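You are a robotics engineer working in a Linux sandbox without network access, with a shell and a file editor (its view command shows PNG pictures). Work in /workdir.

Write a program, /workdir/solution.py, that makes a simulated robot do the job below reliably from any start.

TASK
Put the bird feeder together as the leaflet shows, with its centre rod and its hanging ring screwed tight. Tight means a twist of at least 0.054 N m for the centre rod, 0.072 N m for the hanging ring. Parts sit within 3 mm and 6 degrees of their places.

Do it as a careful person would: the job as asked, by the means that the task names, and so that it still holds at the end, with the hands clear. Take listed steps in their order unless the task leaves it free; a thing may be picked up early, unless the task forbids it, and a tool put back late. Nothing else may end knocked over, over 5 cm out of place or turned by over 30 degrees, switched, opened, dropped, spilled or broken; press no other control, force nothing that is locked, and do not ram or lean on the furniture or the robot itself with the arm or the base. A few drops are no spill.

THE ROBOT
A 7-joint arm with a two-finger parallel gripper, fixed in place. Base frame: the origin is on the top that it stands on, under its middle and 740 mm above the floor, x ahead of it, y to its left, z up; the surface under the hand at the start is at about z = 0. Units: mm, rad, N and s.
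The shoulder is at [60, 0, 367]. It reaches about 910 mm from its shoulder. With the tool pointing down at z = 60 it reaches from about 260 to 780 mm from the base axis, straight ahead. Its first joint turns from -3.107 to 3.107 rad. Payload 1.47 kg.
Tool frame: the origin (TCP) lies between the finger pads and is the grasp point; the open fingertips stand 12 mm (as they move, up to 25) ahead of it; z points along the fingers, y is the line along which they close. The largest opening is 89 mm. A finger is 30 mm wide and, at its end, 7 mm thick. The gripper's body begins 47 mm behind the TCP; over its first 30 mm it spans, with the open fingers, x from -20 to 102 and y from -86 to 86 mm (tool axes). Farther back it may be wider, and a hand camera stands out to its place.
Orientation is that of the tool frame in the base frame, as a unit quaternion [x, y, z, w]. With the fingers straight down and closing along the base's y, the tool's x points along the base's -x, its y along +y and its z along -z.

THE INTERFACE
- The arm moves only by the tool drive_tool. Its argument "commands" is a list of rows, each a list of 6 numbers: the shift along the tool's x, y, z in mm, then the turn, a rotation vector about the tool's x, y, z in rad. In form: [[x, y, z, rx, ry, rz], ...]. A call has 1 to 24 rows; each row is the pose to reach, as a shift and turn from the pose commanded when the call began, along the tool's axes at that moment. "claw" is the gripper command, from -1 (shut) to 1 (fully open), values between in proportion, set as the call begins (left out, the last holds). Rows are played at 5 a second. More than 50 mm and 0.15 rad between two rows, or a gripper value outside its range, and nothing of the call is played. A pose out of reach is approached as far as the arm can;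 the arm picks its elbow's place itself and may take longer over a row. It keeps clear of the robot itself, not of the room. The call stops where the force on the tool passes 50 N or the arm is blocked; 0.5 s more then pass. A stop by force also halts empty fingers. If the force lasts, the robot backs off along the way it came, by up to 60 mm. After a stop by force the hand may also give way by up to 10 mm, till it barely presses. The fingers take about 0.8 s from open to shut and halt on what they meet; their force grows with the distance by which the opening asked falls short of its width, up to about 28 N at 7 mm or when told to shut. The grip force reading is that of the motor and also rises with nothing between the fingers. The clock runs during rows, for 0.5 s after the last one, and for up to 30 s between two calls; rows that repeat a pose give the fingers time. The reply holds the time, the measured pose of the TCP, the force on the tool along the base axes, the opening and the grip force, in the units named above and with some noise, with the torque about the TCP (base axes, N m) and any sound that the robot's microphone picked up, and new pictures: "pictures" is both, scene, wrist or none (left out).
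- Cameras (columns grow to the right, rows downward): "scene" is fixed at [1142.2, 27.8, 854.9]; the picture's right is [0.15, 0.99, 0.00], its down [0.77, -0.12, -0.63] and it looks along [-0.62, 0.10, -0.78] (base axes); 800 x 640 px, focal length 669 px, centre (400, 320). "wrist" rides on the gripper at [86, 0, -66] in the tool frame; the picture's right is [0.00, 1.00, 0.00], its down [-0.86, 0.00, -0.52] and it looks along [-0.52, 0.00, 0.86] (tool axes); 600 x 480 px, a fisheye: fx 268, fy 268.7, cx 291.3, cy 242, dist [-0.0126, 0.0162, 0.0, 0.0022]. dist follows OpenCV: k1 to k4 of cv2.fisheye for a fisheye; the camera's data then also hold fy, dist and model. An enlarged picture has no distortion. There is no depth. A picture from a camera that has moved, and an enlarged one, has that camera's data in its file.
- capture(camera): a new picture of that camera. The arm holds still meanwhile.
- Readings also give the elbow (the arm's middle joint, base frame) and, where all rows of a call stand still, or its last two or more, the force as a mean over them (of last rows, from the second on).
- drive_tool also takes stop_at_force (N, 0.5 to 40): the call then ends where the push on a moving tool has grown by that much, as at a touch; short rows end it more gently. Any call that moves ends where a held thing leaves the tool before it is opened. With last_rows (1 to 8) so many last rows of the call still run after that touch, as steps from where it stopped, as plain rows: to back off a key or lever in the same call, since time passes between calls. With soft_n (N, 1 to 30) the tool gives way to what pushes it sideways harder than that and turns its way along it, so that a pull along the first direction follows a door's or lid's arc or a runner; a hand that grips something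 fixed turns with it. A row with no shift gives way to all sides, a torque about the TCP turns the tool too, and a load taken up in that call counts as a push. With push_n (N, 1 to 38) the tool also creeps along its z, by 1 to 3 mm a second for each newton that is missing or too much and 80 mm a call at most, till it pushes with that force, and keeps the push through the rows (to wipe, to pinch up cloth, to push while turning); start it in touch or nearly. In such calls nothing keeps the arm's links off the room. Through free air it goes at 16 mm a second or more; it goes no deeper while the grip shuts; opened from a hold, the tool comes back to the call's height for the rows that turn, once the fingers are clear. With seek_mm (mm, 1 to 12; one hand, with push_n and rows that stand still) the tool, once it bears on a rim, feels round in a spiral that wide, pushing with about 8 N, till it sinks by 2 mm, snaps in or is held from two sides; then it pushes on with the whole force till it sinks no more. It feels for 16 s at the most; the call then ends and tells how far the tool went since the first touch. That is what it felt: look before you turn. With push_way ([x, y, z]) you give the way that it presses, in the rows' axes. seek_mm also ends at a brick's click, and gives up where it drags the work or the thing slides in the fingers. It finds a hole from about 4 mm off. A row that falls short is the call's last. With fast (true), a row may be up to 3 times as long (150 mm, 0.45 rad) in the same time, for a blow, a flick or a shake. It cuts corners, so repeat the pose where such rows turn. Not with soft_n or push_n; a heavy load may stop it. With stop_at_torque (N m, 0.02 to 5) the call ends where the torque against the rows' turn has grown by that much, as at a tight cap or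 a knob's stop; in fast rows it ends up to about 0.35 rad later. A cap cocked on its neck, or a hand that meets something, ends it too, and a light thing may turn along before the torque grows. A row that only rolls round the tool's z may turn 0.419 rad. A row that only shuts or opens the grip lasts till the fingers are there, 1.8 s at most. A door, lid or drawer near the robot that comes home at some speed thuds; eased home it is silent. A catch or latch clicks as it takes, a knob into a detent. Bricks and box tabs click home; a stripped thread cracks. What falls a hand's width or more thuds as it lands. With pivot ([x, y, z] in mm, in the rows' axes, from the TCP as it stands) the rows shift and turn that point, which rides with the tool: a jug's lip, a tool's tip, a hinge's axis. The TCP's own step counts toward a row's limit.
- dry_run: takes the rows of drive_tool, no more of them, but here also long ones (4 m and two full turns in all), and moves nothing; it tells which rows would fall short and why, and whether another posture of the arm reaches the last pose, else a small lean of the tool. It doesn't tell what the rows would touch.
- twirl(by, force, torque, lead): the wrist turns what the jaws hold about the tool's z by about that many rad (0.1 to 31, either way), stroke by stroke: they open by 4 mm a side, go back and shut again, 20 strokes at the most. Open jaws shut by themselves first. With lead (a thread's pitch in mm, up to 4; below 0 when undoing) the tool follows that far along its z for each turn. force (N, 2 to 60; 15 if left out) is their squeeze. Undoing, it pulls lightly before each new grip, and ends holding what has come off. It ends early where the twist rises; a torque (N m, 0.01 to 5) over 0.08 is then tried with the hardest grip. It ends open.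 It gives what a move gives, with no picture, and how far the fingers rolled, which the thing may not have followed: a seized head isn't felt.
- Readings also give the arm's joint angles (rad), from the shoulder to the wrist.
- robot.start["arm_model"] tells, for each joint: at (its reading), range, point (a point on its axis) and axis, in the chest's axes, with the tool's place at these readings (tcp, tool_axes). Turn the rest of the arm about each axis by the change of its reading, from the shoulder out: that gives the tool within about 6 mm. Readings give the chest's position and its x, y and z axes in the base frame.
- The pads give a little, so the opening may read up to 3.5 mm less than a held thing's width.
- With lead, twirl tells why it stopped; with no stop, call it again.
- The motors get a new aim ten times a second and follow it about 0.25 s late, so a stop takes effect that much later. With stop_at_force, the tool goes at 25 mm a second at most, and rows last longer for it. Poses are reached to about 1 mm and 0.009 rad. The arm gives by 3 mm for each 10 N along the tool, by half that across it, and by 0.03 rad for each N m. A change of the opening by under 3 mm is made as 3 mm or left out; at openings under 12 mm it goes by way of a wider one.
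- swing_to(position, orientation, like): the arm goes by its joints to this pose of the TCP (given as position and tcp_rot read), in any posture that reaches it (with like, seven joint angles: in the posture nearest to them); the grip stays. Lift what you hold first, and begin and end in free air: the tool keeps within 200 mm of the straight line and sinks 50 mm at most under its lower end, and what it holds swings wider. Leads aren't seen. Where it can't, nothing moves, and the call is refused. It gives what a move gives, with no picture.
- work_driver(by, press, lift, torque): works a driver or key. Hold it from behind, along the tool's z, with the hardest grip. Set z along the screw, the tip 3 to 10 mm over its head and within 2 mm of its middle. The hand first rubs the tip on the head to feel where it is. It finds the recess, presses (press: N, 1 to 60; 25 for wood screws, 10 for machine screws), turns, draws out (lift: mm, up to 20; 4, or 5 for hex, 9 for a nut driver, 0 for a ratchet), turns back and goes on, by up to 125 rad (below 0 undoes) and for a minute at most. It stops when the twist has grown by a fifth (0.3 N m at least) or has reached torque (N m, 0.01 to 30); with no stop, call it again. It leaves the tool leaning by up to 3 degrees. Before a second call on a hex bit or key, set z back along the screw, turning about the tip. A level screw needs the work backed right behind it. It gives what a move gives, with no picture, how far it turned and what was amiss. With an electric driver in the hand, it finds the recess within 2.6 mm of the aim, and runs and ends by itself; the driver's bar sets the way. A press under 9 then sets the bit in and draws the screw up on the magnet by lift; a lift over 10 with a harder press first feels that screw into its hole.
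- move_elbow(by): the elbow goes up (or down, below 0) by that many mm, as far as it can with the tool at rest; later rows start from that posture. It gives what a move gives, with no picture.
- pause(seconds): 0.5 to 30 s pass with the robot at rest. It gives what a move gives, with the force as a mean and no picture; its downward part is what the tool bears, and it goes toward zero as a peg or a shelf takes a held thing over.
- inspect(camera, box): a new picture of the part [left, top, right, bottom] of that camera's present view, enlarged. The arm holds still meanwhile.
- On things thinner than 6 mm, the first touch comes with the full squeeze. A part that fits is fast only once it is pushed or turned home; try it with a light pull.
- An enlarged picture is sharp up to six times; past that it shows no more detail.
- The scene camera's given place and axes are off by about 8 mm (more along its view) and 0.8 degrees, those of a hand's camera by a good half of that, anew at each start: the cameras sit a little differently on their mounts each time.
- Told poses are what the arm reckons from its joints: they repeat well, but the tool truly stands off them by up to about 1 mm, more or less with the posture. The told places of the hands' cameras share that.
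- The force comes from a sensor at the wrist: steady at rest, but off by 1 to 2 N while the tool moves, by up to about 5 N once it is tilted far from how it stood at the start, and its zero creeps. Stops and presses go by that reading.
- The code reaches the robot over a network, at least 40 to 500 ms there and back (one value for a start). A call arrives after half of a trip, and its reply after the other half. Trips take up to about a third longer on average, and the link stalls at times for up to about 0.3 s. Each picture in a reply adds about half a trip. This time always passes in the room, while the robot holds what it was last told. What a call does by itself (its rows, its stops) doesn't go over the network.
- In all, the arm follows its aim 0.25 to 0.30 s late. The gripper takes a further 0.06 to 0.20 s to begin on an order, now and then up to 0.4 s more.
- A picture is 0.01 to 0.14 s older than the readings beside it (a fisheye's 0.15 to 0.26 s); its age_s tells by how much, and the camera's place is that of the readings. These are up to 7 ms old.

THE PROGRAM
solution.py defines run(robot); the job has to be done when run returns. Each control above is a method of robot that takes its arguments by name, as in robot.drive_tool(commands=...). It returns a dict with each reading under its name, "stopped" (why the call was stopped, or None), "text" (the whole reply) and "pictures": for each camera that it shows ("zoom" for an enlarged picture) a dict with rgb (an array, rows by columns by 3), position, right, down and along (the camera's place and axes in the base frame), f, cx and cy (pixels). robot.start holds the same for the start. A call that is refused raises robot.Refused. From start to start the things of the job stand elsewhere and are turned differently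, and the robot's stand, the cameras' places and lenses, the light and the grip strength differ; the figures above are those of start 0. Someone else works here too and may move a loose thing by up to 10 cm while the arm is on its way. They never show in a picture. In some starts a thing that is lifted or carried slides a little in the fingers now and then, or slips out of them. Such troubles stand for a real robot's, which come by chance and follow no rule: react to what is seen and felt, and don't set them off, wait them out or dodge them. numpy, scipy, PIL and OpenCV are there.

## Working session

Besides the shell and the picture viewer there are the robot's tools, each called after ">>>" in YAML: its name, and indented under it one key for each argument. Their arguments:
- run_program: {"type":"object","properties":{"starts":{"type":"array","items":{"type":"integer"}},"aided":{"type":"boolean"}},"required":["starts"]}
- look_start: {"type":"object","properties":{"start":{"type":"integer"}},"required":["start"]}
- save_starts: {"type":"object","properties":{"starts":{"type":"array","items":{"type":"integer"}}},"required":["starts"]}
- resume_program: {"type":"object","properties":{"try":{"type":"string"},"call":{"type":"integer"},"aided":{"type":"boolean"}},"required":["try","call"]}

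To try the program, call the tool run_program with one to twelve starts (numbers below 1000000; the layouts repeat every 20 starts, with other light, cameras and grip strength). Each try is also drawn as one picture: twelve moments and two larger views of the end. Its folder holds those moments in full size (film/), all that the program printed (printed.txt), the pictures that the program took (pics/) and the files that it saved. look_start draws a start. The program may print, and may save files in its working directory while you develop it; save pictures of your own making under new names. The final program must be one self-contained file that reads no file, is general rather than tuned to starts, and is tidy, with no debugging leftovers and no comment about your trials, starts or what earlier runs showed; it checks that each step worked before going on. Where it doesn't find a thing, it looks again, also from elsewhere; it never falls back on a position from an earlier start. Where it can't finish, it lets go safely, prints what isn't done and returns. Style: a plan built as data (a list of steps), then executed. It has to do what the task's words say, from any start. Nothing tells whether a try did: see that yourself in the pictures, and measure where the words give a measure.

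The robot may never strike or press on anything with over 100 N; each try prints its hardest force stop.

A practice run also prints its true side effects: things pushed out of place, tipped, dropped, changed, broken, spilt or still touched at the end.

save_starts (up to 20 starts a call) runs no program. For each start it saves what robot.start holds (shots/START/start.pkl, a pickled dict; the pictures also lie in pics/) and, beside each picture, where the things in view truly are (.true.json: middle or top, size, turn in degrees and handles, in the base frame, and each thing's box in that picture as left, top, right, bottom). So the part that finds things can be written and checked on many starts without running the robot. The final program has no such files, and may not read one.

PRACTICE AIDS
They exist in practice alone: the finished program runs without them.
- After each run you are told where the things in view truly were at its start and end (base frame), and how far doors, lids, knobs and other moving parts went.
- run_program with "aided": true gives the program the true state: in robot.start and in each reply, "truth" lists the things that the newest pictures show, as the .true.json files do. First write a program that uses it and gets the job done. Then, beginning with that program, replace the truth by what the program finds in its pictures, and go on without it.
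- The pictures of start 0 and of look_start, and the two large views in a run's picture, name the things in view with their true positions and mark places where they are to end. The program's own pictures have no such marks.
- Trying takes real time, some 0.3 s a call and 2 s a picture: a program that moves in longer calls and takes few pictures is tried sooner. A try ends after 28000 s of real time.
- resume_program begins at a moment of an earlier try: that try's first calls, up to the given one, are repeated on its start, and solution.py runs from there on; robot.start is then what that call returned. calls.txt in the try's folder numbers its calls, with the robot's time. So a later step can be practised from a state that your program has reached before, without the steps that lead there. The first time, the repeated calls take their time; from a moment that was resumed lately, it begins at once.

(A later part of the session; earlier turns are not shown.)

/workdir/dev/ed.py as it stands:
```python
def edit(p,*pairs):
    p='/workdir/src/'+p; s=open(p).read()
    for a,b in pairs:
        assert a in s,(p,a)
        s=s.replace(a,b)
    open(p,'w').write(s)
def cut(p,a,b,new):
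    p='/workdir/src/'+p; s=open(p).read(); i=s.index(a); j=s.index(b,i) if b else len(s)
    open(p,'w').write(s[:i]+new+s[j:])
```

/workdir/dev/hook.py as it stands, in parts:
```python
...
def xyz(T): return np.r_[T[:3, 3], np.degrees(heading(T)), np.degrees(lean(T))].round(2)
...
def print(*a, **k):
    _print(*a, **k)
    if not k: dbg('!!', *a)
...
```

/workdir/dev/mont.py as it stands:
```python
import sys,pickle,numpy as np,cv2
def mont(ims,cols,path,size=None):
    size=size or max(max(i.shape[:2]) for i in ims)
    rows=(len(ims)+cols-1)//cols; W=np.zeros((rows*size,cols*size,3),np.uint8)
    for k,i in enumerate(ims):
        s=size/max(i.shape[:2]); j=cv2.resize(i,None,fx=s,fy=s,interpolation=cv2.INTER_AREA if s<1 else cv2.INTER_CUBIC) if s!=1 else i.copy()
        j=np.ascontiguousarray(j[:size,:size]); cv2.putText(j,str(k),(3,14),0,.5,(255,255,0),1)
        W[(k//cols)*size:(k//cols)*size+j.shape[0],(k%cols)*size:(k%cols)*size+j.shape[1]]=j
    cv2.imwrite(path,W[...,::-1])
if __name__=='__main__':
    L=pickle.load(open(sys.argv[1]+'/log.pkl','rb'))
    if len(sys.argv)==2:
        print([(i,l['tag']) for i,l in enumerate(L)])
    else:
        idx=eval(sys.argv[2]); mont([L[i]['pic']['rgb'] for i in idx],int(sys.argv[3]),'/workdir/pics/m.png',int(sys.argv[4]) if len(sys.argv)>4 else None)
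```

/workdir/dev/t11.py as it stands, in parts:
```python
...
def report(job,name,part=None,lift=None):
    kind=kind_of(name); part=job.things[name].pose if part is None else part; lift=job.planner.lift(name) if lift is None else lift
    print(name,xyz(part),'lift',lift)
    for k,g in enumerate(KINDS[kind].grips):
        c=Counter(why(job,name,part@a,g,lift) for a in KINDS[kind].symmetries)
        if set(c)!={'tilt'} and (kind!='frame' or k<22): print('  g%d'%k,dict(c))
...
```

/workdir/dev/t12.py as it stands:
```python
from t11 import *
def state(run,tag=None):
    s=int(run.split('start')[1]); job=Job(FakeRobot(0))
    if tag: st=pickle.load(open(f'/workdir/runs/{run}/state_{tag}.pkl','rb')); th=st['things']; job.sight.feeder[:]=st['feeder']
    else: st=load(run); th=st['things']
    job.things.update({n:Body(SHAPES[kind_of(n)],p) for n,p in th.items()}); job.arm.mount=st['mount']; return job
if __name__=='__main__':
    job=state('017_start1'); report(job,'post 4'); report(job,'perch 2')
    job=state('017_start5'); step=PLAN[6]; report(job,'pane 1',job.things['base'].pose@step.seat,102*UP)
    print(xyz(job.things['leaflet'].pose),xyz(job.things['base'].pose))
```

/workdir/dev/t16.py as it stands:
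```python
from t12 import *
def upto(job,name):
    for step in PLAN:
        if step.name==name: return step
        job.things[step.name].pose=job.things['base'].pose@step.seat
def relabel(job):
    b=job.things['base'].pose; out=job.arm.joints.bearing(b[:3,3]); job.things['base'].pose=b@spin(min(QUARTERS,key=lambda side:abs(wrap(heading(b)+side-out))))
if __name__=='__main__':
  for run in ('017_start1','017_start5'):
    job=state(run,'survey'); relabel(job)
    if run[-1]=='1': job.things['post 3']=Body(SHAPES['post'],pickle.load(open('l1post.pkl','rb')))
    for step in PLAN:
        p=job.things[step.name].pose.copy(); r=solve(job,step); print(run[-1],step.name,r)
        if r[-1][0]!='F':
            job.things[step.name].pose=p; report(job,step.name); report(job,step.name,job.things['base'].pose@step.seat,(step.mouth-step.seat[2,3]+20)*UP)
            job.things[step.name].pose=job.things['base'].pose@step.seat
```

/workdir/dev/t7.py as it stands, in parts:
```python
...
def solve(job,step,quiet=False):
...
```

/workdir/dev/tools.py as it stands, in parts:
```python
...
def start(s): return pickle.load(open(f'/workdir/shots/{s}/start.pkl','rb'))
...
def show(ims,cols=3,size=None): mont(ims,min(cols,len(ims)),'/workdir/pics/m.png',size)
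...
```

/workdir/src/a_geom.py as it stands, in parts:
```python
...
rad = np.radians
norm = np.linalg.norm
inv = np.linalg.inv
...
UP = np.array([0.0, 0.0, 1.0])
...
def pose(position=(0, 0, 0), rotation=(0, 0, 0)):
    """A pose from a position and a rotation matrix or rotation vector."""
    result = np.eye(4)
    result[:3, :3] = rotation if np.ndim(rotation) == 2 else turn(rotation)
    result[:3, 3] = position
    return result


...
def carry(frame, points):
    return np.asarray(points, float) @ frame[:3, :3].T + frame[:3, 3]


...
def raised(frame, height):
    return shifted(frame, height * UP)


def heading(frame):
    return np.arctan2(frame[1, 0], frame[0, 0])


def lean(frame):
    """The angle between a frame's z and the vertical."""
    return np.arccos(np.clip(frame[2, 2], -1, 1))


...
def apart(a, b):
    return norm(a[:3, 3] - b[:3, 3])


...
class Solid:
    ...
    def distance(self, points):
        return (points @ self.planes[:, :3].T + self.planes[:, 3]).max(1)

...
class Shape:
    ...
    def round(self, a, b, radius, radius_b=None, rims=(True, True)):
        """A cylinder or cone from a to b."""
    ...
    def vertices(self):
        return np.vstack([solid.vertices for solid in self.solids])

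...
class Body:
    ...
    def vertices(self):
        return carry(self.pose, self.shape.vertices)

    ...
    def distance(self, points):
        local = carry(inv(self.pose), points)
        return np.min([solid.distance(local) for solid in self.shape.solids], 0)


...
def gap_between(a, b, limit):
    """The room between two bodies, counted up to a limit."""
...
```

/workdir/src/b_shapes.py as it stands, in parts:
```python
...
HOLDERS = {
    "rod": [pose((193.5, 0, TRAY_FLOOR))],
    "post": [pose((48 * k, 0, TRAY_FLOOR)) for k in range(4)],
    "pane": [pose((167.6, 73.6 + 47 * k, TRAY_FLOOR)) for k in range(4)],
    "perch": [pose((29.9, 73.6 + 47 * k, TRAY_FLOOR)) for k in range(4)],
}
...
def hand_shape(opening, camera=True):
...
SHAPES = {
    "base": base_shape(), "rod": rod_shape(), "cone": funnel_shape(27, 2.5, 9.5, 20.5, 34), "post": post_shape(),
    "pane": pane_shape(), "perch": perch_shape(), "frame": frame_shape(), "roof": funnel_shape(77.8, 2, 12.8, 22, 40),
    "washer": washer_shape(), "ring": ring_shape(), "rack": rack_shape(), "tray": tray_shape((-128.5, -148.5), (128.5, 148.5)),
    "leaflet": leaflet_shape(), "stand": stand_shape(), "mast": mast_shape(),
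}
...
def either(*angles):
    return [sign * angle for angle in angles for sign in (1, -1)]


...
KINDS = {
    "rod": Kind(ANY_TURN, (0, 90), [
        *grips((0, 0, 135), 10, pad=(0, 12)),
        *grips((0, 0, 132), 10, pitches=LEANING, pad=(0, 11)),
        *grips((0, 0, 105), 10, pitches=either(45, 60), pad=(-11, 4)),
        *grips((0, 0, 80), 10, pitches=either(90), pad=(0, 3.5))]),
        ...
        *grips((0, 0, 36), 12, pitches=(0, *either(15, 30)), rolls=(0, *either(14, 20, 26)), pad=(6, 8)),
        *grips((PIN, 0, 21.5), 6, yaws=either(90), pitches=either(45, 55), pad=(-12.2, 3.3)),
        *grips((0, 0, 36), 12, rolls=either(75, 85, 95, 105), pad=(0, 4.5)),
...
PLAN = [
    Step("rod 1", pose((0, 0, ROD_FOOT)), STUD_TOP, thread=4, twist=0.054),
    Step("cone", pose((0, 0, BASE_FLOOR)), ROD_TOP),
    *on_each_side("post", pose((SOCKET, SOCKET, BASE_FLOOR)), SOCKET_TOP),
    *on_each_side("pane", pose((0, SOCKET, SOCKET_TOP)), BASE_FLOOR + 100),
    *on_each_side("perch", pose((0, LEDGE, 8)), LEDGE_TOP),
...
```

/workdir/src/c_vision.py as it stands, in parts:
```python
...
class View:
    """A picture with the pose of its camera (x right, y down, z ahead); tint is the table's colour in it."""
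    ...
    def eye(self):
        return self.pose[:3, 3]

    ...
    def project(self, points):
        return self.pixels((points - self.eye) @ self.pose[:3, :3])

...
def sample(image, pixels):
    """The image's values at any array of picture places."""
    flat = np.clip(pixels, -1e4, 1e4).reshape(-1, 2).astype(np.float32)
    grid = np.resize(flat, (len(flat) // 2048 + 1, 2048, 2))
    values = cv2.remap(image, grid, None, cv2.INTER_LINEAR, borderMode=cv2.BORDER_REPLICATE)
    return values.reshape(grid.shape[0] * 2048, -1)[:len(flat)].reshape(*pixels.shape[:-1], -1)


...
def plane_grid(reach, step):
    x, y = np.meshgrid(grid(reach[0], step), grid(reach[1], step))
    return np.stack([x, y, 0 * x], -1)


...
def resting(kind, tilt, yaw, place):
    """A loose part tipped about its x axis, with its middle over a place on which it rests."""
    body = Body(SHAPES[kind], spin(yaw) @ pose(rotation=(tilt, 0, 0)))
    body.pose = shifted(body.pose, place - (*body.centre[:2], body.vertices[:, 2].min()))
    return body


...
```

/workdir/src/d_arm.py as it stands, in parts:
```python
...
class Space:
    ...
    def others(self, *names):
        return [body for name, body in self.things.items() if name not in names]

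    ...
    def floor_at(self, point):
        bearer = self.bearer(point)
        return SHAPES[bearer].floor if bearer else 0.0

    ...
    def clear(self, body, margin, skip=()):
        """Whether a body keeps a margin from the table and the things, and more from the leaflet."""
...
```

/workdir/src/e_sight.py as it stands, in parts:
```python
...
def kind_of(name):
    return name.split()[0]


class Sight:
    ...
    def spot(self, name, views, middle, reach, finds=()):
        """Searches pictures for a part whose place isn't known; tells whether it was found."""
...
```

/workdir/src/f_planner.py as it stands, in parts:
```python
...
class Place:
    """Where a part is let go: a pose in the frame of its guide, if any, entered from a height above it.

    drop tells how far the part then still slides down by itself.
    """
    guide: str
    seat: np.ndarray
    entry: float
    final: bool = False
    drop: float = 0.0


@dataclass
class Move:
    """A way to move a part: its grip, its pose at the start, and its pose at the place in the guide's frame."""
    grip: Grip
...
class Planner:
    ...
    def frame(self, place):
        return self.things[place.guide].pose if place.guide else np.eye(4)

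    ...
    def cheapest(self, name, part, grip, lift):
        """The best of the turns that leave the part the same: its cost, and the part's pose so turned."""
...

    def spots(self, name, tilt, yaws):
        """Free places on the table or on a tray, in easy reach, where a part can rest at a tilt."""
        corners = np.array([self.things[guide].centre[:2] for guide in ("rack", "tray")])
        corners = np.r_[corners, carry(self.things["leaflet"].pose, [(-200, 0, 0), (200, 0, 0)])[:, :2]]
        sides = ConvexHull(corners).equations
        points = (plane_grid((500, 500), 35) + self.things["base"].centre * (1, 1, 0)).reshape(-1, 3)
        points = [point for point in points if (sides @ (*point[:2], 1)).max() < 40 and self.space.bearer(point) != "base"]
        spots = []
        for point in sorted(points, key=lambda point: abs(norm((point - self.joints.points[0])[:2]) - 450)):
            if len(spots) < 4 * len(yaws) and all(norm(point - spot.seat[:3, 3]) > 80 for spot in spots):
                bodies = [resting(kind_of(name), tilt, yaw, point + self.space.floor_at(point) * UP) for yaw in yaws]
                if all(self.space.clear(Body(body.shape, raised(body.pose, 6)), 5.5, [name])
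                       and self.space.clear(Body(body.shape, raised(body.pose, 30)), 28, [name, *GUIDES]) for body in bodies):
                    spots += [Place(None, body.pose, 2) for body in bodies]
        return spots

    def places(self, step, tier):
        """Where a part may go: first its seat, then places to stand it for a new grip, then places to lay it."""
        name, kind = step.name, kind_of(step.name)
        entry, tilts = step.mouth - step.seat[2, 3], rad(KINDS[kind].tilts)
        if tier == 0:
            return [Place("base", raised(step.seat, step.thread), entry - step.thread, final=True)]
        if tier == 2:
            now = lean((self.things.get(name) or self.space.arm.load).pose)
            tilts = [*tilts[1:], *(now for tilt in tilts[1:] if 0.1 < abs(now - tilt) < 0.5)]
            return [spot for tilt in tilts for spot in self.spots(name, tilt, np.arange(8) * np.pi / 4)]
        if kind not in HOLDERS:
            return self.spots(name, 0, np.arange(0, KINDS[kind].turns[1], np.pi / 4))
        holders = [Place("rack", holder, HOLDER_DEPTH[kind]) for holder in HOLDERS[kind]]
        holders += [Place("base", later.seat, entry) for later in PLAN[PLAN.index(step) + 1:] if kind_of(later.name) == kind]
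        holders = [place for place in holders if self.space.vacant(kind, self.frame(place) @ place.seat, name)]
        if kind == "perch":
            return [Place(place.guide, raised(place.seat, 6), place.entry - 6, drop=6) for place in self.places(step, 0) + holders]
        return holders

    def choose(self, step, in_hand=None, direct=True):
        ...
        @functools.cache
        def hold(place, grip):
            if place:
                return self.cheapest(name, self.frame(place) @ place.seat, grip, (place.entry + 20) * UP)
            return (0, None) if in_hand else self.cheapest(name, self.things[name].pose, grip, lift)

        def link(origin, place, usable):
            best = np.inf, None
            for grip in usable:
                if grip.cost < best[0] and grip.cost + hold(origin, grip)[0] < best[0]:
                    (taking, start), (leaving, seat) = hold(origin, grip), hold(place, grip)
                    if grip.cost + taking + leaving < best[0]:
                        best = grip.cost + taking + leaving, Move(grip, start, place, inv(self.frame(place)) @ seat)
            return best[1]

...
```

```bash
cd /workdir/dev && cat > t18.py <<'EOF'
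from t16 import *
job=state('017_start5','survey'); relabel(job); step=upto(job,'perch 4')
G=KINDS['perch'].grips
for pl in job.planner.places(step,1):
    part=job.planner.frame(pl)@pl.seat
    print(pl.guide,xyz(part),[[why(job,'perch 4',part@a,G[k],(pl.entry+20)*UP) for a in KINDS['perch'].symmetries] for k in range(35,43)])
for k in (35,37): 
    h=Body(hand_shape(16),G[k].tool); print(k,xyz(G[k].tool),h.vertices[:,2].min(), Body(hand_shape(6),G[k].tool).vertices[:,2].min())
EOF
timeout 450 python3 t18.py 2>&1 | cut -c1-300 | head -90
```

```text
base [491.17 114.71  14.   -52.05   0.  ] [['base@0', 'wrist'], ['base@0', 'wrist'], ['base@0', 'wrist'], ['table', 'table'], ['wrist', 'base@0'], ['base@0', 'base@0'], ['wrist', 'base@0'], ['table', 'table']]
rack [646.93 209.01  10.    44.89   0.  ] [['rack@0', 'rack@0'], ['rack@0', 'rack@0'], ['rack@0', 'rack@0'], ['table', 'table'], ['rack@0', 'rack@0'], ['rack@0', 'rack@0'], ['rack@0', 'rack@0'], ['table', 'table']]
rack [613.76 242.31  10.    44.89   0.  ] [['rack@0', 'rack@0'], ['rack@0', 'rack@0'], ['rack@0', 'rack@0'], ['table', 'table'], ['rack@0', 'rack@0'], ['rack@0', 'rack@0'], ['rack@0', 'rack@0'], ['table', 'table']]
rack [580.6  275.61  10.    44.89   0.  ] [['rack@0', 'rack@0'], ['rack@0', 'rack@0'], ['rack@0', 'rack@0'], ['table', 'table'], ['rack@0', 'rack@0'], ['rack@0', 'rack@0'], ['rack@0', 'rack@0'], ['table', 'table']]
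rack [547.43 308.91  10.    44.89   0.  ] [['rack@0', 'rack@0'], ['rack@0', 'rack@0'], ['rack@0', 'rack@0'], ['table', 'table'], ['rack@0', 'rack@0'], ['rack@0', 'rack@0'], ['rack@0', 'rack@0'], ['table', 'table']]
35 [ 28.   -23.74  27.99  90.   135.  ] 1.475329496484914 1.7010101267766657
37 [ 28.   -24.5   23.76  90.   125.  ] -1.5456475619415002 -1.3625845577103881
```

```bash
cd /workdir/dev && cat > t18.py <<'EOF'
from t16 import *
job=state('017_start5','survey'); relabel(job); step=upto(job,'perch 4')
G=KINDS['perch'].grips
for k in range(35,43):
  for guide,seat in (('base',step.seat),('rack',HOLDERS['perch'][1])):
    print(k,guide,[[round(min(gap_between(Body(hand_shape(o),raised(job.things[guide].pose@seat,h)@a@G[k].tool),job.things[guide],9) for o in (6,16)),1) for h in (6,7,8,9,10)] for a in KINDS['perch'].symmetries])
EOF
timeout 450 python3 t18.py 2>&1 | sed 's/np.float64//g' | cut -c1-300 | head -90
```

```text
35 base [[(-3.3), (-3.3), (-2.9), (-2.2), (-1.9)], [(0.3), (1.0), (1.7), (1.9), (2.5)]]
35 rack [[(0.4), (1.1), (1.8), (2.1), (2.5)], [(0.4), (1.1), (1.8), (2.1), (2.5)]]
36 base [[(0.3), (1.0), (1.7), (1.9), (2.5)], [(-3.3), (-3.3), (-2.9), (-2.2), (-1.9)]]
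36 rack [[(0.4), (1.1), (1.8), (2.1), (2.5)], [(0.4), (1.1), (1.8), (2.1), (2.5)]]
37 base [[(-3.3), (-3.3), (-3.3), (-3.3), (-3.3)], [(-2.1), (-1.9), (-1.3), (-0.7), (-0.1)]]
37 rack [[(-2.0), (-1.7), (-1.1), (-0.5), (0.0)], [(-2.1), (-1.7), (-1.1), (-0.5), (0.0)]]
38 base [[(-2.1), (-1.9), (-1.3), (-0.7), (-0.1)], [(-5.3), (-5.3), (-5.3), (-5.0), (-4.9)]]
38 rack [[(-2.0), (-1.7), (-1.1), (-0.5), (0.0)], [(-2.4), (-2.7), (-2.6), (-2.4), (-2.3)]]
39 base [[(0.3), (1.0), (1.7), (1.9), (2.5)], [(-3.3), (-3.3), (-2.9), (-2.2), (-1.9)]]
39 rack [[(0.4), (1.1), (1.8), (2.1), (2.5)], [(0.4), (1.1), (1.8), (2.1), (2.5)]]
40 base [[(-3.3), (-3.3), (-2.9), (-2.2), (-1.9)], [(0.3), (1.0), (1.7), (1.9), (2.5)]]
40 rack [[(0.4), (1.1), (1.8), (2.1), (2.5)], [(0.4), (1.1), (1.8), (2.1), (2.5)]]
41 base [[(-2.1), (-1.9), (-1.3), (-0.7), (-0.1)], [(-3.3), (-3.3), (-3.3), (-3.3), (-3.3)]]
41 rack [[(-2.0), (-1.7), (-1.1), (-0.5), (0.0)], [(-2.1), (-1.7), (-1.1), (-0.5), (0.0)]]
42 base [[(-5.3), (-5.3), (-5.3), (-5.0), (-4.9)], [(-2.1), (-1.9), (-1.3), (-0.7), (-0.1)]]
42 rack [[(-2.4), (-2.7), (-2.6), (-2.4), (-2.3)], [(-2.1), (-1.7), (-1.1), (-0.5), (0.0)]]
```

```bash
cd /workdir/dev && python3 - <<'EOF'
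from ed import *
edit('b_shapes.py',("pitches=either(45, 55), pad=(-12.2, 3.3))","pitches=either(45), pad=(-12.2, 3.3))"))
edit('f_planner.py',("[Place(place.guide, raised(place.seat, 6), place.entry - 6, drop=6) for","[Place(place.guide, raised(place.seat, 8), place.entry - 8, drop=8) for"))
EOF
cat > t17.py <<'EOF'
from t16 import *
job=state('017_start1','survey'); relabel(job); job.things['post 3']=Body(SHAPES['post'],np.eye(4)); step=upto(job,'perch 2'); p=job.things['perch 2'].pose.copy()
t=time.time(); print(solve(job,step),time.time()-t); job.things['perch 2'].pose=p; report(job,'perch 2')
job=state('017_start5','survey'); relabel(job); upto(job,'perch 4')
for step in PLAN[13:]:
    p=job.things[step.name].pose.copy(); r=solve(job,step); print(step.name,r,flush=True)
    if r[-1][0]!='F':
        job.things[step.name].pose=p; report(job,step.name); report(job,step.name,job.things['base'].pose@step.seat,(step.mouth-step.seat[2,3]+20)*UP)
        job.things[step.name].pose=job.things['base'].pose@step.seat
EOF
timeout 450 python3 t17.py 2>&1 | cut -c1-200 | head -70
```

```text
['NONE 1s'] 0.7825899124145508
perch 2 [469.56 375.08  16.93 -60.01 104.54] lift [ 0.  0. 25.]
  g35 {'tilt': 1, 'wrist': 1}
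  g36 {'ikx-x': 1, 'tilt': 1}
  g37 {'wrist': 1, 'tilt': 1}
  g38 {'tilt': 1, 'rack@0': 1}
  g39 {'tilt': 1, 'table': 1}
  g40 {'table': 1, 'tilt': 1}
  g41 {'tilt': 1, 'table': 1}
  g42 {'table': 1, 'tilt': 1}
  g43 {'tilt': 1, 'table': 1}
  g44 {'table': 1, 'tilt': 1}
  g45 {'tilt': 1, 'rack@0': 1}
  g46 {'rack@0': 1, 'tilt': 1}
  g47 {'tilt': 1, 'wrist': 1}
  g48 {'ok': 1, 'tilt': 1}
  g49 {'tilt': 1, 'wrist': 1}
  g50 {'ok': 1, 'tilt': 1}
  g51 {'tilt': 1, 'wrist': 1}
  g52 {'ok': 1, 'tilt': 1}
  g53 {'wrist': 1, 'tilt': 1}
  g54 {'tilt': 1, 'rack@0': 1}
  g55 {'wrist': 1, 'tilt': 1}
  g56 {'tilt': 1, 'rack@0': 1}
  g57 {'wrist': 1, 'tilt': 1}
  g58 {'tilt': 1, 'rack@0': 1}
perch 4 ['base/g38']
perch 4 [551.93 446.87   1.89  55.79  80.14] lift [ 0.  0. 15.]
  g3 {'tilt': 1, 'wrist': 1}
  g4 {'table': 1, 'tilt': 1}
  g5 {'tilt': 1, 'wrist': 1}
  g6 {'table': 1, 'tilt': 1}
  g10 {'tilt': 1, 'table': 1}
  g11 {'table': 1, 'tilt': 1}
  g12 {'tilt': 1, 'table': 1}
  g13 {'table': 1, 'tilt': 1}
  g17 {'tilt': 1, 'wrist': 1}
  g18 {'table': 1, 'tilt': 1}
  g19 {'tilt': 1, 'wrist': 1}
  g20 {'table': 1, 'tilt': 1}
  g26 {'tilt': 1, 'table': 1}
  g27 {'table': 1, 'tilt': 1}
  g33 {'tilt': 1, 'wrist': 1}
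  g34 {'table': 1, 'tilt': 1}
  g35 {'tilt': 1, 'ok': 1}
  g36 {'ikxxx': 1, 'tilt': 1}
  g37 {'ikxxx': 1, 'tilt': 1}
  g38 {'tilt': 1, 'ok': 1}
  g39 {'tilt': 1, 'wrist': 1}
  g40 {'ok': 1, 'tilt': 1}
  g41 {'tilt': 1, 'wrist': 1}
  g42 {'ok': 1, 'tilt': 1}
  g43 {'tilt': 1, 'wrist': 1}
  g44 {'table': 1, 'tilt': 1}
  g45 {'tilt': 1, 'wrist': 1}
  g46 {'table': 1, 'tilt': 1}
  g47 {'tilt': 1, 'table': 1}
  g48 {'table': 1, 'tilt': 1}
  g49 {'tilt': 1, 'table': 1}
  g50 {'table': 1, 'tilt': 1}
  g51 {'tilt': 1, 'table': 1}
  g52 {'table': 1, 'tilt': 1}
  g53 {'table': 1, 'tilt': 1}
  g54 {'tilt': 1, 'table': 1}
  g55 {'table': 1, 'tilt': 1}
  g56 {'tilt': 1, 'table': 1}
  g57 {'table': 1, 'tilt': 1}
  g58 {'tilt': 1, 'table': 1}
perch 4 [491.17 114.71   8.   -52.05   0.  ] lift [ 0.  0. 34.]
  g0 {'pane 4@0': 2}
```

```bash
cd /workdir/dev && python3 - <<'EOF'
from ed import *
edit('f_planner.py',("""            now = lean((self.things.get(name) or self.space.arm.load).pose)
            tilts = [*tilts[1:], *(now for tilt in tilts[1:] if 0.1 < abs(now - tilt) < 0.5)]
            return [spot for tilt in tilts for spot in self.spots(name, tilt, np.arange(8) * np.pi / 4)]
""","""            spots = [spot for tilt in tilts[1:] for spot in self.spots(name, tilt, np.arange(8) * np.pi / 4)]
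            return spots + [spot.short(5) for spot in spots]
"""),
("""        if kind == "perch":
            return [Place(place.guide, raised(place.seat, 8), place.entry - 8, drop=8) for place in self.places(step, 0) + holders]
        return holders
""","""        return [place.short(8) for place in self.places(step, 0) + holders] if kind == "perch" else holders
"""),
("""    drop: float = 0.0

""","""    drop: float = 0.0

    def short(self, drop):
        return Place(self.guide, raised(self.seat, drop), max(self.entry - drop, 0), drop=drop)

"""),
("""        def hold(place, grip):
            if place:
                return self.cheapest(name, self.frame(place) @ place.seat, grip, (place.entry + 20) * UP)
""","""        def hold(place, grip, taking=True):
            if place:
                part = raised(self.frame(place) @ place.seat, -taking * place.drop)
                return self.cheapest(name, part, grip, (place.entry + taking * place.drop + 20) * UP)
"""),
("hold(origin, grip), hold(place, grip)\n","hold(origin, grip), hold(place, grip, False)\n"))
EOF
sed -i 's/; job.things\[.perch 2.\].pose=p; report(job,.perch 2.)//; s/if r\[-1\]\[0\]!=.F.:/if r[-1][0]=="N":/' t17.py
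timeout 450 python3 t17.py 2>&1 | cut -c1-200 | head -70
```

```text
['NONE 0s'] 0.3895699977874756
perch 4 ['base/g38']
frame ['F/g55']
roof ['F/g6']
washer ['F/g4']
ring ['F/g63']
```

```bash
cd /workdir/dev && cat > t18.py <<'EOF'
from t16 import *
job=state('017_start1','survey'); relabel(job); job.things['post 3']=Body(SHAPES['post'],np.eye(4)); step=upto(job,'perch 2')
G=KINDS['perch'].grips
P=job.planner.places(step,2); print(len(P))
for pl in P[len(P)//2:][:16]:
    part=pl.seat
    print(xyz(part),[[why(job,'perch 2',part@a,G[k],(pl.entry+20)*UP) for a in KINDS['perch'].symmetries] for k in (48,50,52)],[[why(job,'perch 2',raised(part,-5)@a,G[k],25*UP) for a in KINDS['perch'].symmetries] for k in (35,38)])
EOF
timeout 450 python3 t18.py 2>&1 | cut -c1-300 | head -90
```

```text
0
```

```bash
cd /workdir/dev && python3 - <<'EOF'
from tools import *
ims=[]
for s in (1,5,0,8):
    v=View(start(s)['pictures']['scene'])
    g=plane_grid((800,800),2.5)+(400,0,0); im=sample(v.rgb.astype(np.float32),v.project(g)).astype(np.uint8)
    im=np.ascontiguousarray(np.rot90(im[::-1],1)); ims.append(im)
show(ims,2)
EOF
```

```text
(no output)
```

View /workdir/pics/m.png

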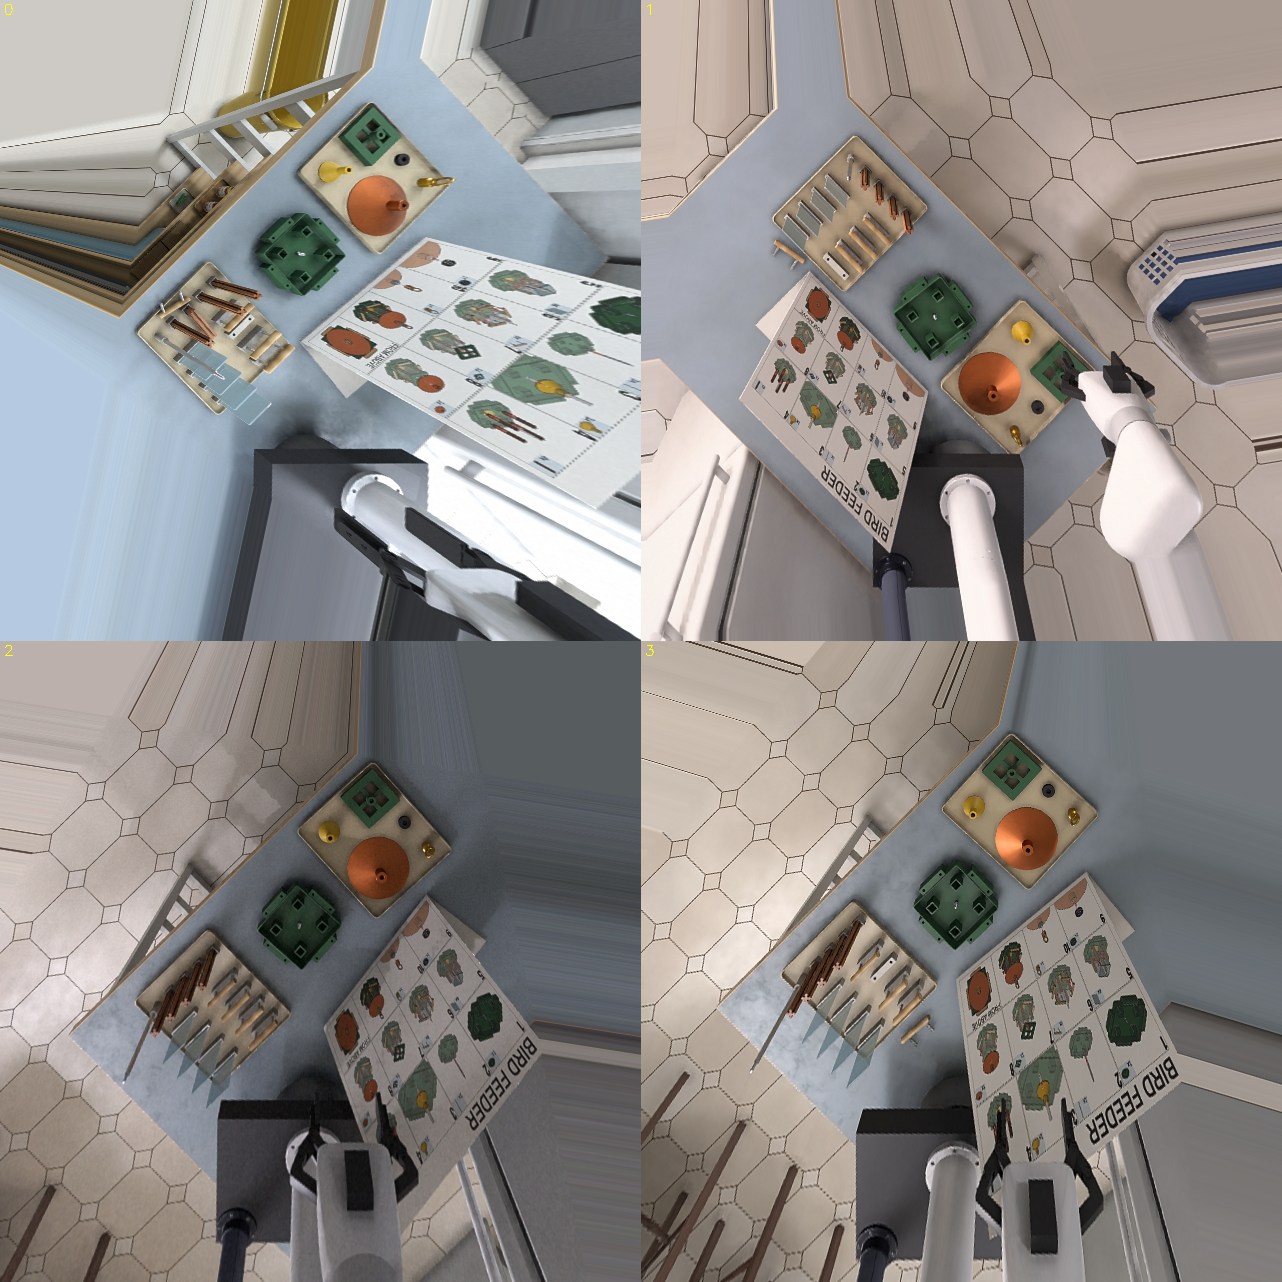

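```bash
cd /workdir/dev && python3 - <<'EOF'
from ed import *
cut('f_planner.py',"    def spots(self","    def places(self",'''    def spots(self, name, tilt, yaws):
        """Free places where a part can rest at a tilt, the easiest to reach first.

        The table is taken to end with the trays, the leaflet and the robot.
        """
        corners = np.vstack([(0, 0, 0), *(self.things[guide].vertices for guide in ("rack", "tray", "leaflet"))])
        sides = ConvexHull(corners[:, :2]).equations
        points = carry(self.things["base"].pose, plane_grid((450, 450), 18).reshape(-1, 3))
        points = points[(points[:, :2] @ sides[:, :2].T + sides[:, 2]).max(1) < -30]
        for body in self.space.others(name, "rack", "tray"):
            points = points[body.distance(points + 7 * UP) > 25]
        spots = []
        for point in sorted(points, key=lambda point: abs(norm((point - self.joints.points[0])[:2]) - 450)):
            for yaw in yaws:
                body = resting(kind_of(name), tilt, yaw, point + self.space.floor_at(point) * UP)
                if (not any(other == yaw and apart(body.pose, spot.seat) < 60 for other, spot in spots)
                        and self.space.clear(Body(body.shape, raised(body.pose, 7)), 6.5, [name])
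                        and self.space.clear(Body(body.shape, raised(body.pose, 11)), 14, [name, "rack", "tray"])):
                    spots.append((yaw, Place(None, body.pose, 2)))
        return [spot for _, spot in spots]

''')
EOF
cat > t18.py <<'EOF'
from t16 import *
job=state('017_start1','survey'); relabel(job); job.things['post 3']=Body(SHAPES['post'],np.eye(4)); step=upto(job,'perch 2')
G=KINDS['perch'].grips
t=time.time(); P=job.planner.places(step,2); print(len(P),time.time()-t)
for pl in P[len(P)//2:][:40]:
    part=pl.seat
    print(xyz(part),[[why(job,'perch 2',part@a,G[k],(pl.entry+20)*UP) for a in KINDS['perch'].symmetries] for k in (48,50,52)],[[why(job,'perch 2',raised(part,-5)@a,G[k],25*UP) for a in KINDS['perch'].symmetries] for k in (35,38)])
t=time.time(); print(solve(job,step),time.time()-t)
EOF
timeout 450 python3 t18.py 2>&1 | sed "s/'tilt'//g" | cut -c1-200 | head -90
```

```text
144 2.371201992034912
[463.05 159.11   7.99  45.    85.  ] [['ok', ], ['ok', ], ['ok', ]] [[, 'base@0'], [, 'pane 1@0']]
[ 492.64  129.52    7.99 -135.     85.  ] [['pane 1@0', ], ['pane 1@0', ], ['pane 1@0', ]] [[, 'rack@0'], [, 'ok']]
[527.35 -57.85   7.99 -45.    85.  ] [['post 2@0', ], ['ok', ], ['post 4@6', ]] [[, 'leaflet@0'], [, 'leaflet@0']]
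[ 510.28 -100.37    7.99  135.     85.  ] [['leaflet@0', ], ['leaflet@0', ], ['leaflet@0', ]] [[, 'base@0'], [, 'post 2@0']]
[ 405.39  245.49   11.99 -135.     85.  ] [['rack@0', ], ['rack@0', ], ['rack@0', ]] [[, 'ok'], [, 'ok']]
[363.29 288.01  11.99  45.    85.  ] [['ok', ], ['ok', ], ['ok', ]] [[, 'ok'], [, 'ok']]
[514.78 209.2    7.99  45.    85.  ] [['ok', ], ['ok', ], ['ok', ]] [[, 'base@0'], [, 'post 1@0']]
[ 544.36  179.61    7.99 -135.     85.  ] [['post 1@0', ], ['post 1@0', ], ['post 1@0', ]] [[, 'ok'], [, 'ok']]
[423.85  96.09   7.99  45.    85.  ] [['ok', ], ['ok', ], ['ptp', ]] [[, 'base@0'], [, 'perch 1@0']]
[ 453.44   66.51    7.99 -135.     85.  ] [['ok', ], ['ok', ], ['ok', ]] [[, 'rack@0'], [, 'ok']]
[459.16  55.85   7.99 -90.    85.  ] [['pane 3@0', ], ['pane 3@0', ], ['rod 1@0', ]] [[, 'wrist'], [, 'ikx-x']]
[404.8   68.78   7.99  90.    85.  ] [['wrist', ], ['wrist', ], ['wrist', ]] [[, 'pane 1@0'], [, 'wrist']]
[555.02 214.92   7.99   0.    85.  ] [['ok', ], ['ok', ], ['ok', ]] [[, 'base@0'], [, 'post 1@0']]
[567.54 160.15   7.99 180.    85.  ] [['pane 1@0', ], ['pane 1@0', ], ['post 1@0', ]] [[, 'ok'], [, 'ok']]
[286.11 238.33  11.99  45.    85.  ] [['rack@0', ], ['rack@0', ], ['rack@0', ]] [[, 'ok'], [, 'ok']]
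[271.14  68.96   7.99 135.    85.  ] [['wrist', ], ['wrist', ], ['wrist', ]] [[, 'perch 3@0'], [, 'wrist']]
[697.3   51.35   7.99  90.    85.  ] [['wrist', ], ['wrist', ], ['wrist', ]] [[, 'ikxxx'], [, 'wrist']]
[273.    92.15   7.99   0.    85.  ] [['rack@0', ], ['rack@0', ], ['rack@0', ]] [[, 'leaflet@0'], [, 'leaflet@0']]
[287.79  86.02   7.99 -45.    85.  ] [['leaflet@0', ], ['leaflet@0', ], ['leaflet@0', ]] [[, 'stand@0'], [, 'stand@0']]
[ 633.46 -327.35    7.99   45.     85.  ] [['wrist', ], ['wrist', ], ['wrist', ]] [[, 'ikxxx'], [, 'wrist']]
[ 663.05 -356.93    7.99 -135.     85.  ] [['ok', ], ['ikxxx', ], ['ikxxx', ]] [[, 'wrist'], [, 'leaflet@0']]
[257.8   60.57   7.99  45.    85.  ] [['ok', ], ['ptp', ], ['ok', ]] [[, 'leaflet@0'], [, 'leaflet@0']]
[ 287.39   30.98    7.99 -135.     85.  ] [['leaflet@0', ], ['leaflet@0', ], ['leaflet@0', ]] [[, 'ok'], [, 'ikxxx']]
[281.4   84.16   7.99 -90.    85.  ] [['leaflet@0', ], ['leaflet@0', ], ['leaflet@0', ]] [[, 'stand@0'], [, 'stand@0']]
[239.15  58.71   7.99  90.    85.  ] [['wrist', ], ['wrist', ], ['stand@0', ]] [[, 'leaflet@0'], [, 'wrist']]
[260.07  37.79   7.99 180.    85.  ] [['leaflet@0', ], ['leaflet@0', ], ['leaflet@0', ]] [[, 'ok'], [, 'ikx--']]
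[158.03 159.88   7.99 135.    85.  ] [['wrist', ], ['wrist', ], ['stand@0', ]] [[, 'rack@0'], [, 'wrist']]
[187.62 189.46   7.99 -45.    85.  ] [['ik-xx', ], ['ok', ], ['ok', ]] [[, 'stand@0'], [, 'stand@0']]
[185.35 182.66   7.99   0.    85.  ] [['rack@0', ], ['rack@0', ], ['rack@0', ]] [[, 'stand@0'], [, 'stand@0']]
[208.12 108.16   7.99 135.    85.  ] [['wrist', ], ['wrist', ], ['wrist', ]] [[, 'rack@0'], [, 'wrist']]
[237.71 137.74   7.99 -45.    85.  ] [['ik--x', ], ['ok', ], ['ok', ]] [[, 'wrist'], [, 'stand@0']]
[ 671.84 -344.82    7.99  135.     85.  ] [['ok', ], ['leaflet@0', ], ['leaflet@0', ]] [[, 'ikxxx'], [, 'ikxxx']]
[ 701.43 -315.23    7.99  -45.     85.  ] [['ikxxx', ], ['ikxxx', ], ['ikxxx', ]] [[, 'leaflet@0'], [, 'leaflet@0']]
[753.1  -11.03  11.99  45.    85.  ] [['ikxx-', ], ['ok', ], ['ok', ]] [[, 'ikxxx'], [, 'ikxxx']]
[ 782.69  -40.62   11.99 -135.     85.  ] [['ok', ], ['ikxxx', ], ['ikxxx', ]] [[, 'links'], [, 'links']]
[145.1  176.94   7.99  45.    85.  ] [['stand@0', ], ['stand@0', ], ['stand@0', ]] [[, 'stand@0'], [, 'stand@0']]
[138.97 162.15   7.99  90.    85.  ] [['stand@0', ], ['stand@0', ], ['stand@0', ]] [[, 'perch 4@0'], [, 'wrist']]
[159.89 141.23   7.99 180.    85.  ] [['wrist', ], ['stand@0', ], ['stand@0', ]] [[, 'stand@0'], [, 'wrist']]
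[ 174.69  147.36    7.99 -135.     85.  ] [['stand@0', ], ['stand@0', ], ['stand@0', ]] [[, 'stand@0'], [, 'stand@0']]
[180.81 162.15   7.99 -90.    85.  ] [['stand@1', ], ['ik--x', ], ['ok', ]] [[, 'stand@0'], [, 'stand@0']]
['lie/g48', 'rack/g36', 'F/g3'] 3.592484712600708
```

```bash
cd /workdir/dev && cat > t19.py <<'EOF'
from t16 import *
# Monte-Carlo of displaced parts
run=sys.argv[1]; rng=np.random.default_rng(int(sys.argv[2])); names=sys.argv[3].split(','); N=int(sys.argv[4])
for name in names:
  kind=kind_of(name)
  for tilt in KINDS[kind].tilts:
    out=[]
    for n in range(N):
        job=state(run,'survey'); relabel(job)
        for k,H in HOLDERS.items():
            for j,h in enumerate(H,1): job.things[f'{k} {j}']=Body(SHAPES[k],job.things['rack'].pose@h)
        home=job.things[name].centre
        for _ in range(3000):
            p=home*(1,1,0)+np.r_[rng.uniform(-120,120,2),0]; b=resting(kind,rad(tilt),rng.uniform(0,6.28),p+job.space.floor_at(p)*UP)
            loc=carry(inv(job.things['rack'].pose),b.vertices)
            if loc[:,1].min()>-80 and job.space.clear(Body(b.shape,raised(b.pose,4)),3.5,[name]): break
        else: out.append('noplace'); continue
        step=upto(job,name); job.things[name]=b; c=b.centre; t=time.time(); r=solve(job,step)
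        ok=r[-1][0] not in 'NL'
        out.append(('%d'%len(r) if ok else 'X%s(%.0f,%.0f,%.0f)'%('L'*(r[-1][0]=='L'),c[0],c[1],np.degrees(heading(b.pose))))+('[%.0fs]'%(time.time()-t) if time.time()-t>20 else ''))
    print(run[-1],name,tilt,*out,flush=True)
EOF
(timeout 570 python3 t19.py 017_start1 0 "perch 4,post 4,pane 4,rod 1,washer,ring,cone" 6 > /tmp/a1.txt 2>&1 &  timeout 570 python3 t19.py 017_start5 0 "perch 4,post 4,pane 4,rod 1,washer,ring,cone" 6 > /tmp/a5.txt 2>&1; wait); cat /tmp/a1.txt /tmp/a5.txt | cut -c1-220
```

```text
1 perch 4 0 1 1 1 1 1 1
1 perch 4 85 3 2 X(212,92,28) 3 3 3
1 post 4 0 1 1 1 1 1 1
1 post 4 90 2 X(364,278,141) 2 3 3 2
1 pane 4 0 1 1 1 1 1 1
1 pane 4 90 X(132,179,-26) X(113,274,-117) X(140,204,-136) X(156,159,-97) X(114,171,144) X(119,261,79)
1 rod 1 0 1 1 1 1 1 1
1 rod 1 90 1 1 1 1 1 X(387,321,-140)
1 washer 0 X(703,-323,58) X(926,-265,155) X(849,-303,-112) X(882,-332,137) X(918,-253,-65) X(915,-295,12)
1 ring 0 1 1 1 X(845,-407,-120) 1 1
1 ring 108 X(766,-284,-40) X(663,-300,105) 2 X(868,-276,-28) X(774,-366,139) X(860,-337,154)
1 cone 0 1 1 1 1 1 1
1 cone 119 X(797,-75,-142) X(731,-75,-55) X(740,-74,-110) X(742,-37,-126) X(786,-84,125) X(824,-36,150)
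5 perch 4 0 1 1 1 1 1 1
5 perch 4 85 2 1 1 1 2 1
5 post 4 0 1 1 1 1 1 1
5 post 4 90 X(872,329,-162) X(874,324,-168) X(858,323,38) X(870,238,136) X(864,313,49) X(660,331,120)
5 pane 4 0 1 1 1 X(660,520,-78) 1 1
5 pane 4 90 X(558,477,55) X(602,488,-14) 2 X(735,496,172) X(533,464,-76) 2
5 rod 1 0 X(917,356,-11) 1 1 X(912,367,-46) 1 1
5 rod 1 90 X(902,380,-126) X(934,326,122) X(860,390,33) X(916,336,140) X(807,386,-154) X(931,383,1)
5 washer 0 1 X(151,-94,68) 1 1 1 1
5 ring 0 1 1 X(162,-20,-106) 1 1 1
5 ring 108 X(125,-222,146) 1 X(45,-215,148) X(77,-202,-134) 1 1
5 cone 0 1 1 1 1 1 1
5 cone 119 X(336,-167,106) X(329,-173,48) X(377,-214,11) X(497,-96,41) X(489,-75,160) X(374,-146,104)
```

```bash
cd /workdir/dev && (timeout 570 python3 t7.py "[0,2,3,4]" > /tmp/a1.txt 2>&1 &  timeout 570 python3 t7.py "[6,8,9,22]" > /tmp/a5.txt 2>&1; wait); cat /tmp/a1.txt /tmp/a5.txt | cut -c1-420
```

```text
start 0 rod 1:F/g0 cone:F/g8 post 1:F/g0 post 2:F/g0 post 3:F/g0 post 4:F/g0 pane 1:F/g3 pane 2:F/g3 pane 3:F/g3 pane 4:F/g3 perch 1:F/g4 perch 2:F/g3 perch 3:F/g3 perch 4:F/g6 frame:F/g34 roof:F/g0 washer:F/g1 ring:F/g0
start 2 rod 1:F/g3 cone:F/g8 post 1:F/g0 post 2:F/g0 post 3:F/g1 post 4:F/g1 pane 1:F/g6 pane 2:F/g6 pane 3:F/g6 pane 4:F/g6 perch 1:F/g4 perch 2:F/g3 perch 3:F/g4 perch 4:F/g3 frame:F/g11 roof:F/g4 washer:F/g2 ring:F/g10
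start 3 rod 1:F/g0 cone:F/g8 post 1:F/g0 post 2:F/g0 post 3:F/g0 post 4:F/g0 pane 1:F/g3 pane 2:F/g9 pane 3:F/g3 pane 4:F/g3 perch 1:F/g4 perch 2:F/g3 perch 3:F/g5 perch 4:F/g4 frame:F/g49 roof:F/g0 washer:F/g1 ring:F/g0
start 4 rod 1:F/g0 cone:F/g8 post 1:F/g0 post 2:F/g0 post 3:F/g0 post 4:F/g0 pane 1:F/g3 pane 2:F/g3 pane 3:F/g3 pane 4:F/g3 perch 1:F/g4 perch 2:F/g3 perch 3:F/g3 perch 4:F/g6 frame:F/g34 roof:F/g0 washer:F/g1 ring:F/g0
start 6 rod 1:F/g0 cone:F/g8 post 1:F/g0 post 2:F/g0 post 3:F/g0 post 4:F/g0 pane 1:F/g3 pane 2:F/g9 pane 3:F/g3 pane 4:F/g3 perch 1:F/g4 perch 2:F/g3 perch 3:F/g3 perch 4:F/g4 frame:F/g40(3s) roof:F/g0 washer:F/g3 ring:F/g1
start 8 rod 1:F/g0 cone:F/g8 post 1:F/g0 post 2:F/g0 post 3:F/g0 post 4:F/g0 pane 1:F/g3 pane 2:F/g3 pane 3:F/g3 pane 4:F/g3 perch 1:F/g4 perch 2:F/g3 perch 3:F/g3 perch 4:F/g4 frame:F/g40(4s) roof:F/g0 washer:F/g3 ring:F/g1
start 9 rod 1:F/g3 cone:F/g8 post 1:F/g0 post 2:F/g0 post 3:F/g0 post 4:F/g1 pane 1:base/g6>F/g3 pane 2:F/g6 pane 3:F/g6 pane 4:F/g6 perch 1:F/g4 perch 2:F/g3 perch 3:F/g3 perch 4:F/g4 frame:F/g55 roof:F/g6 washer:F/g4 ring:F/g63
start 22 rod 1:F/g3 cone:F/g8 post 1:F/g0 post 2:F/g0 post 3:F/g1 post 4:F/g1 pane 1:F/g6 pane 2:F/g6 pane 3:F/g6 pane 4:F/g6 perch 1:F/g4 perch 2:F/g3 perch 3:F/g4 perch 4:F/g3 frame:F/g11 roof:F/g4 washer:F/g2 ring:F/g10
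```

```bash
cd /workdir && ./b end
```

```text
2034 solution.py
```

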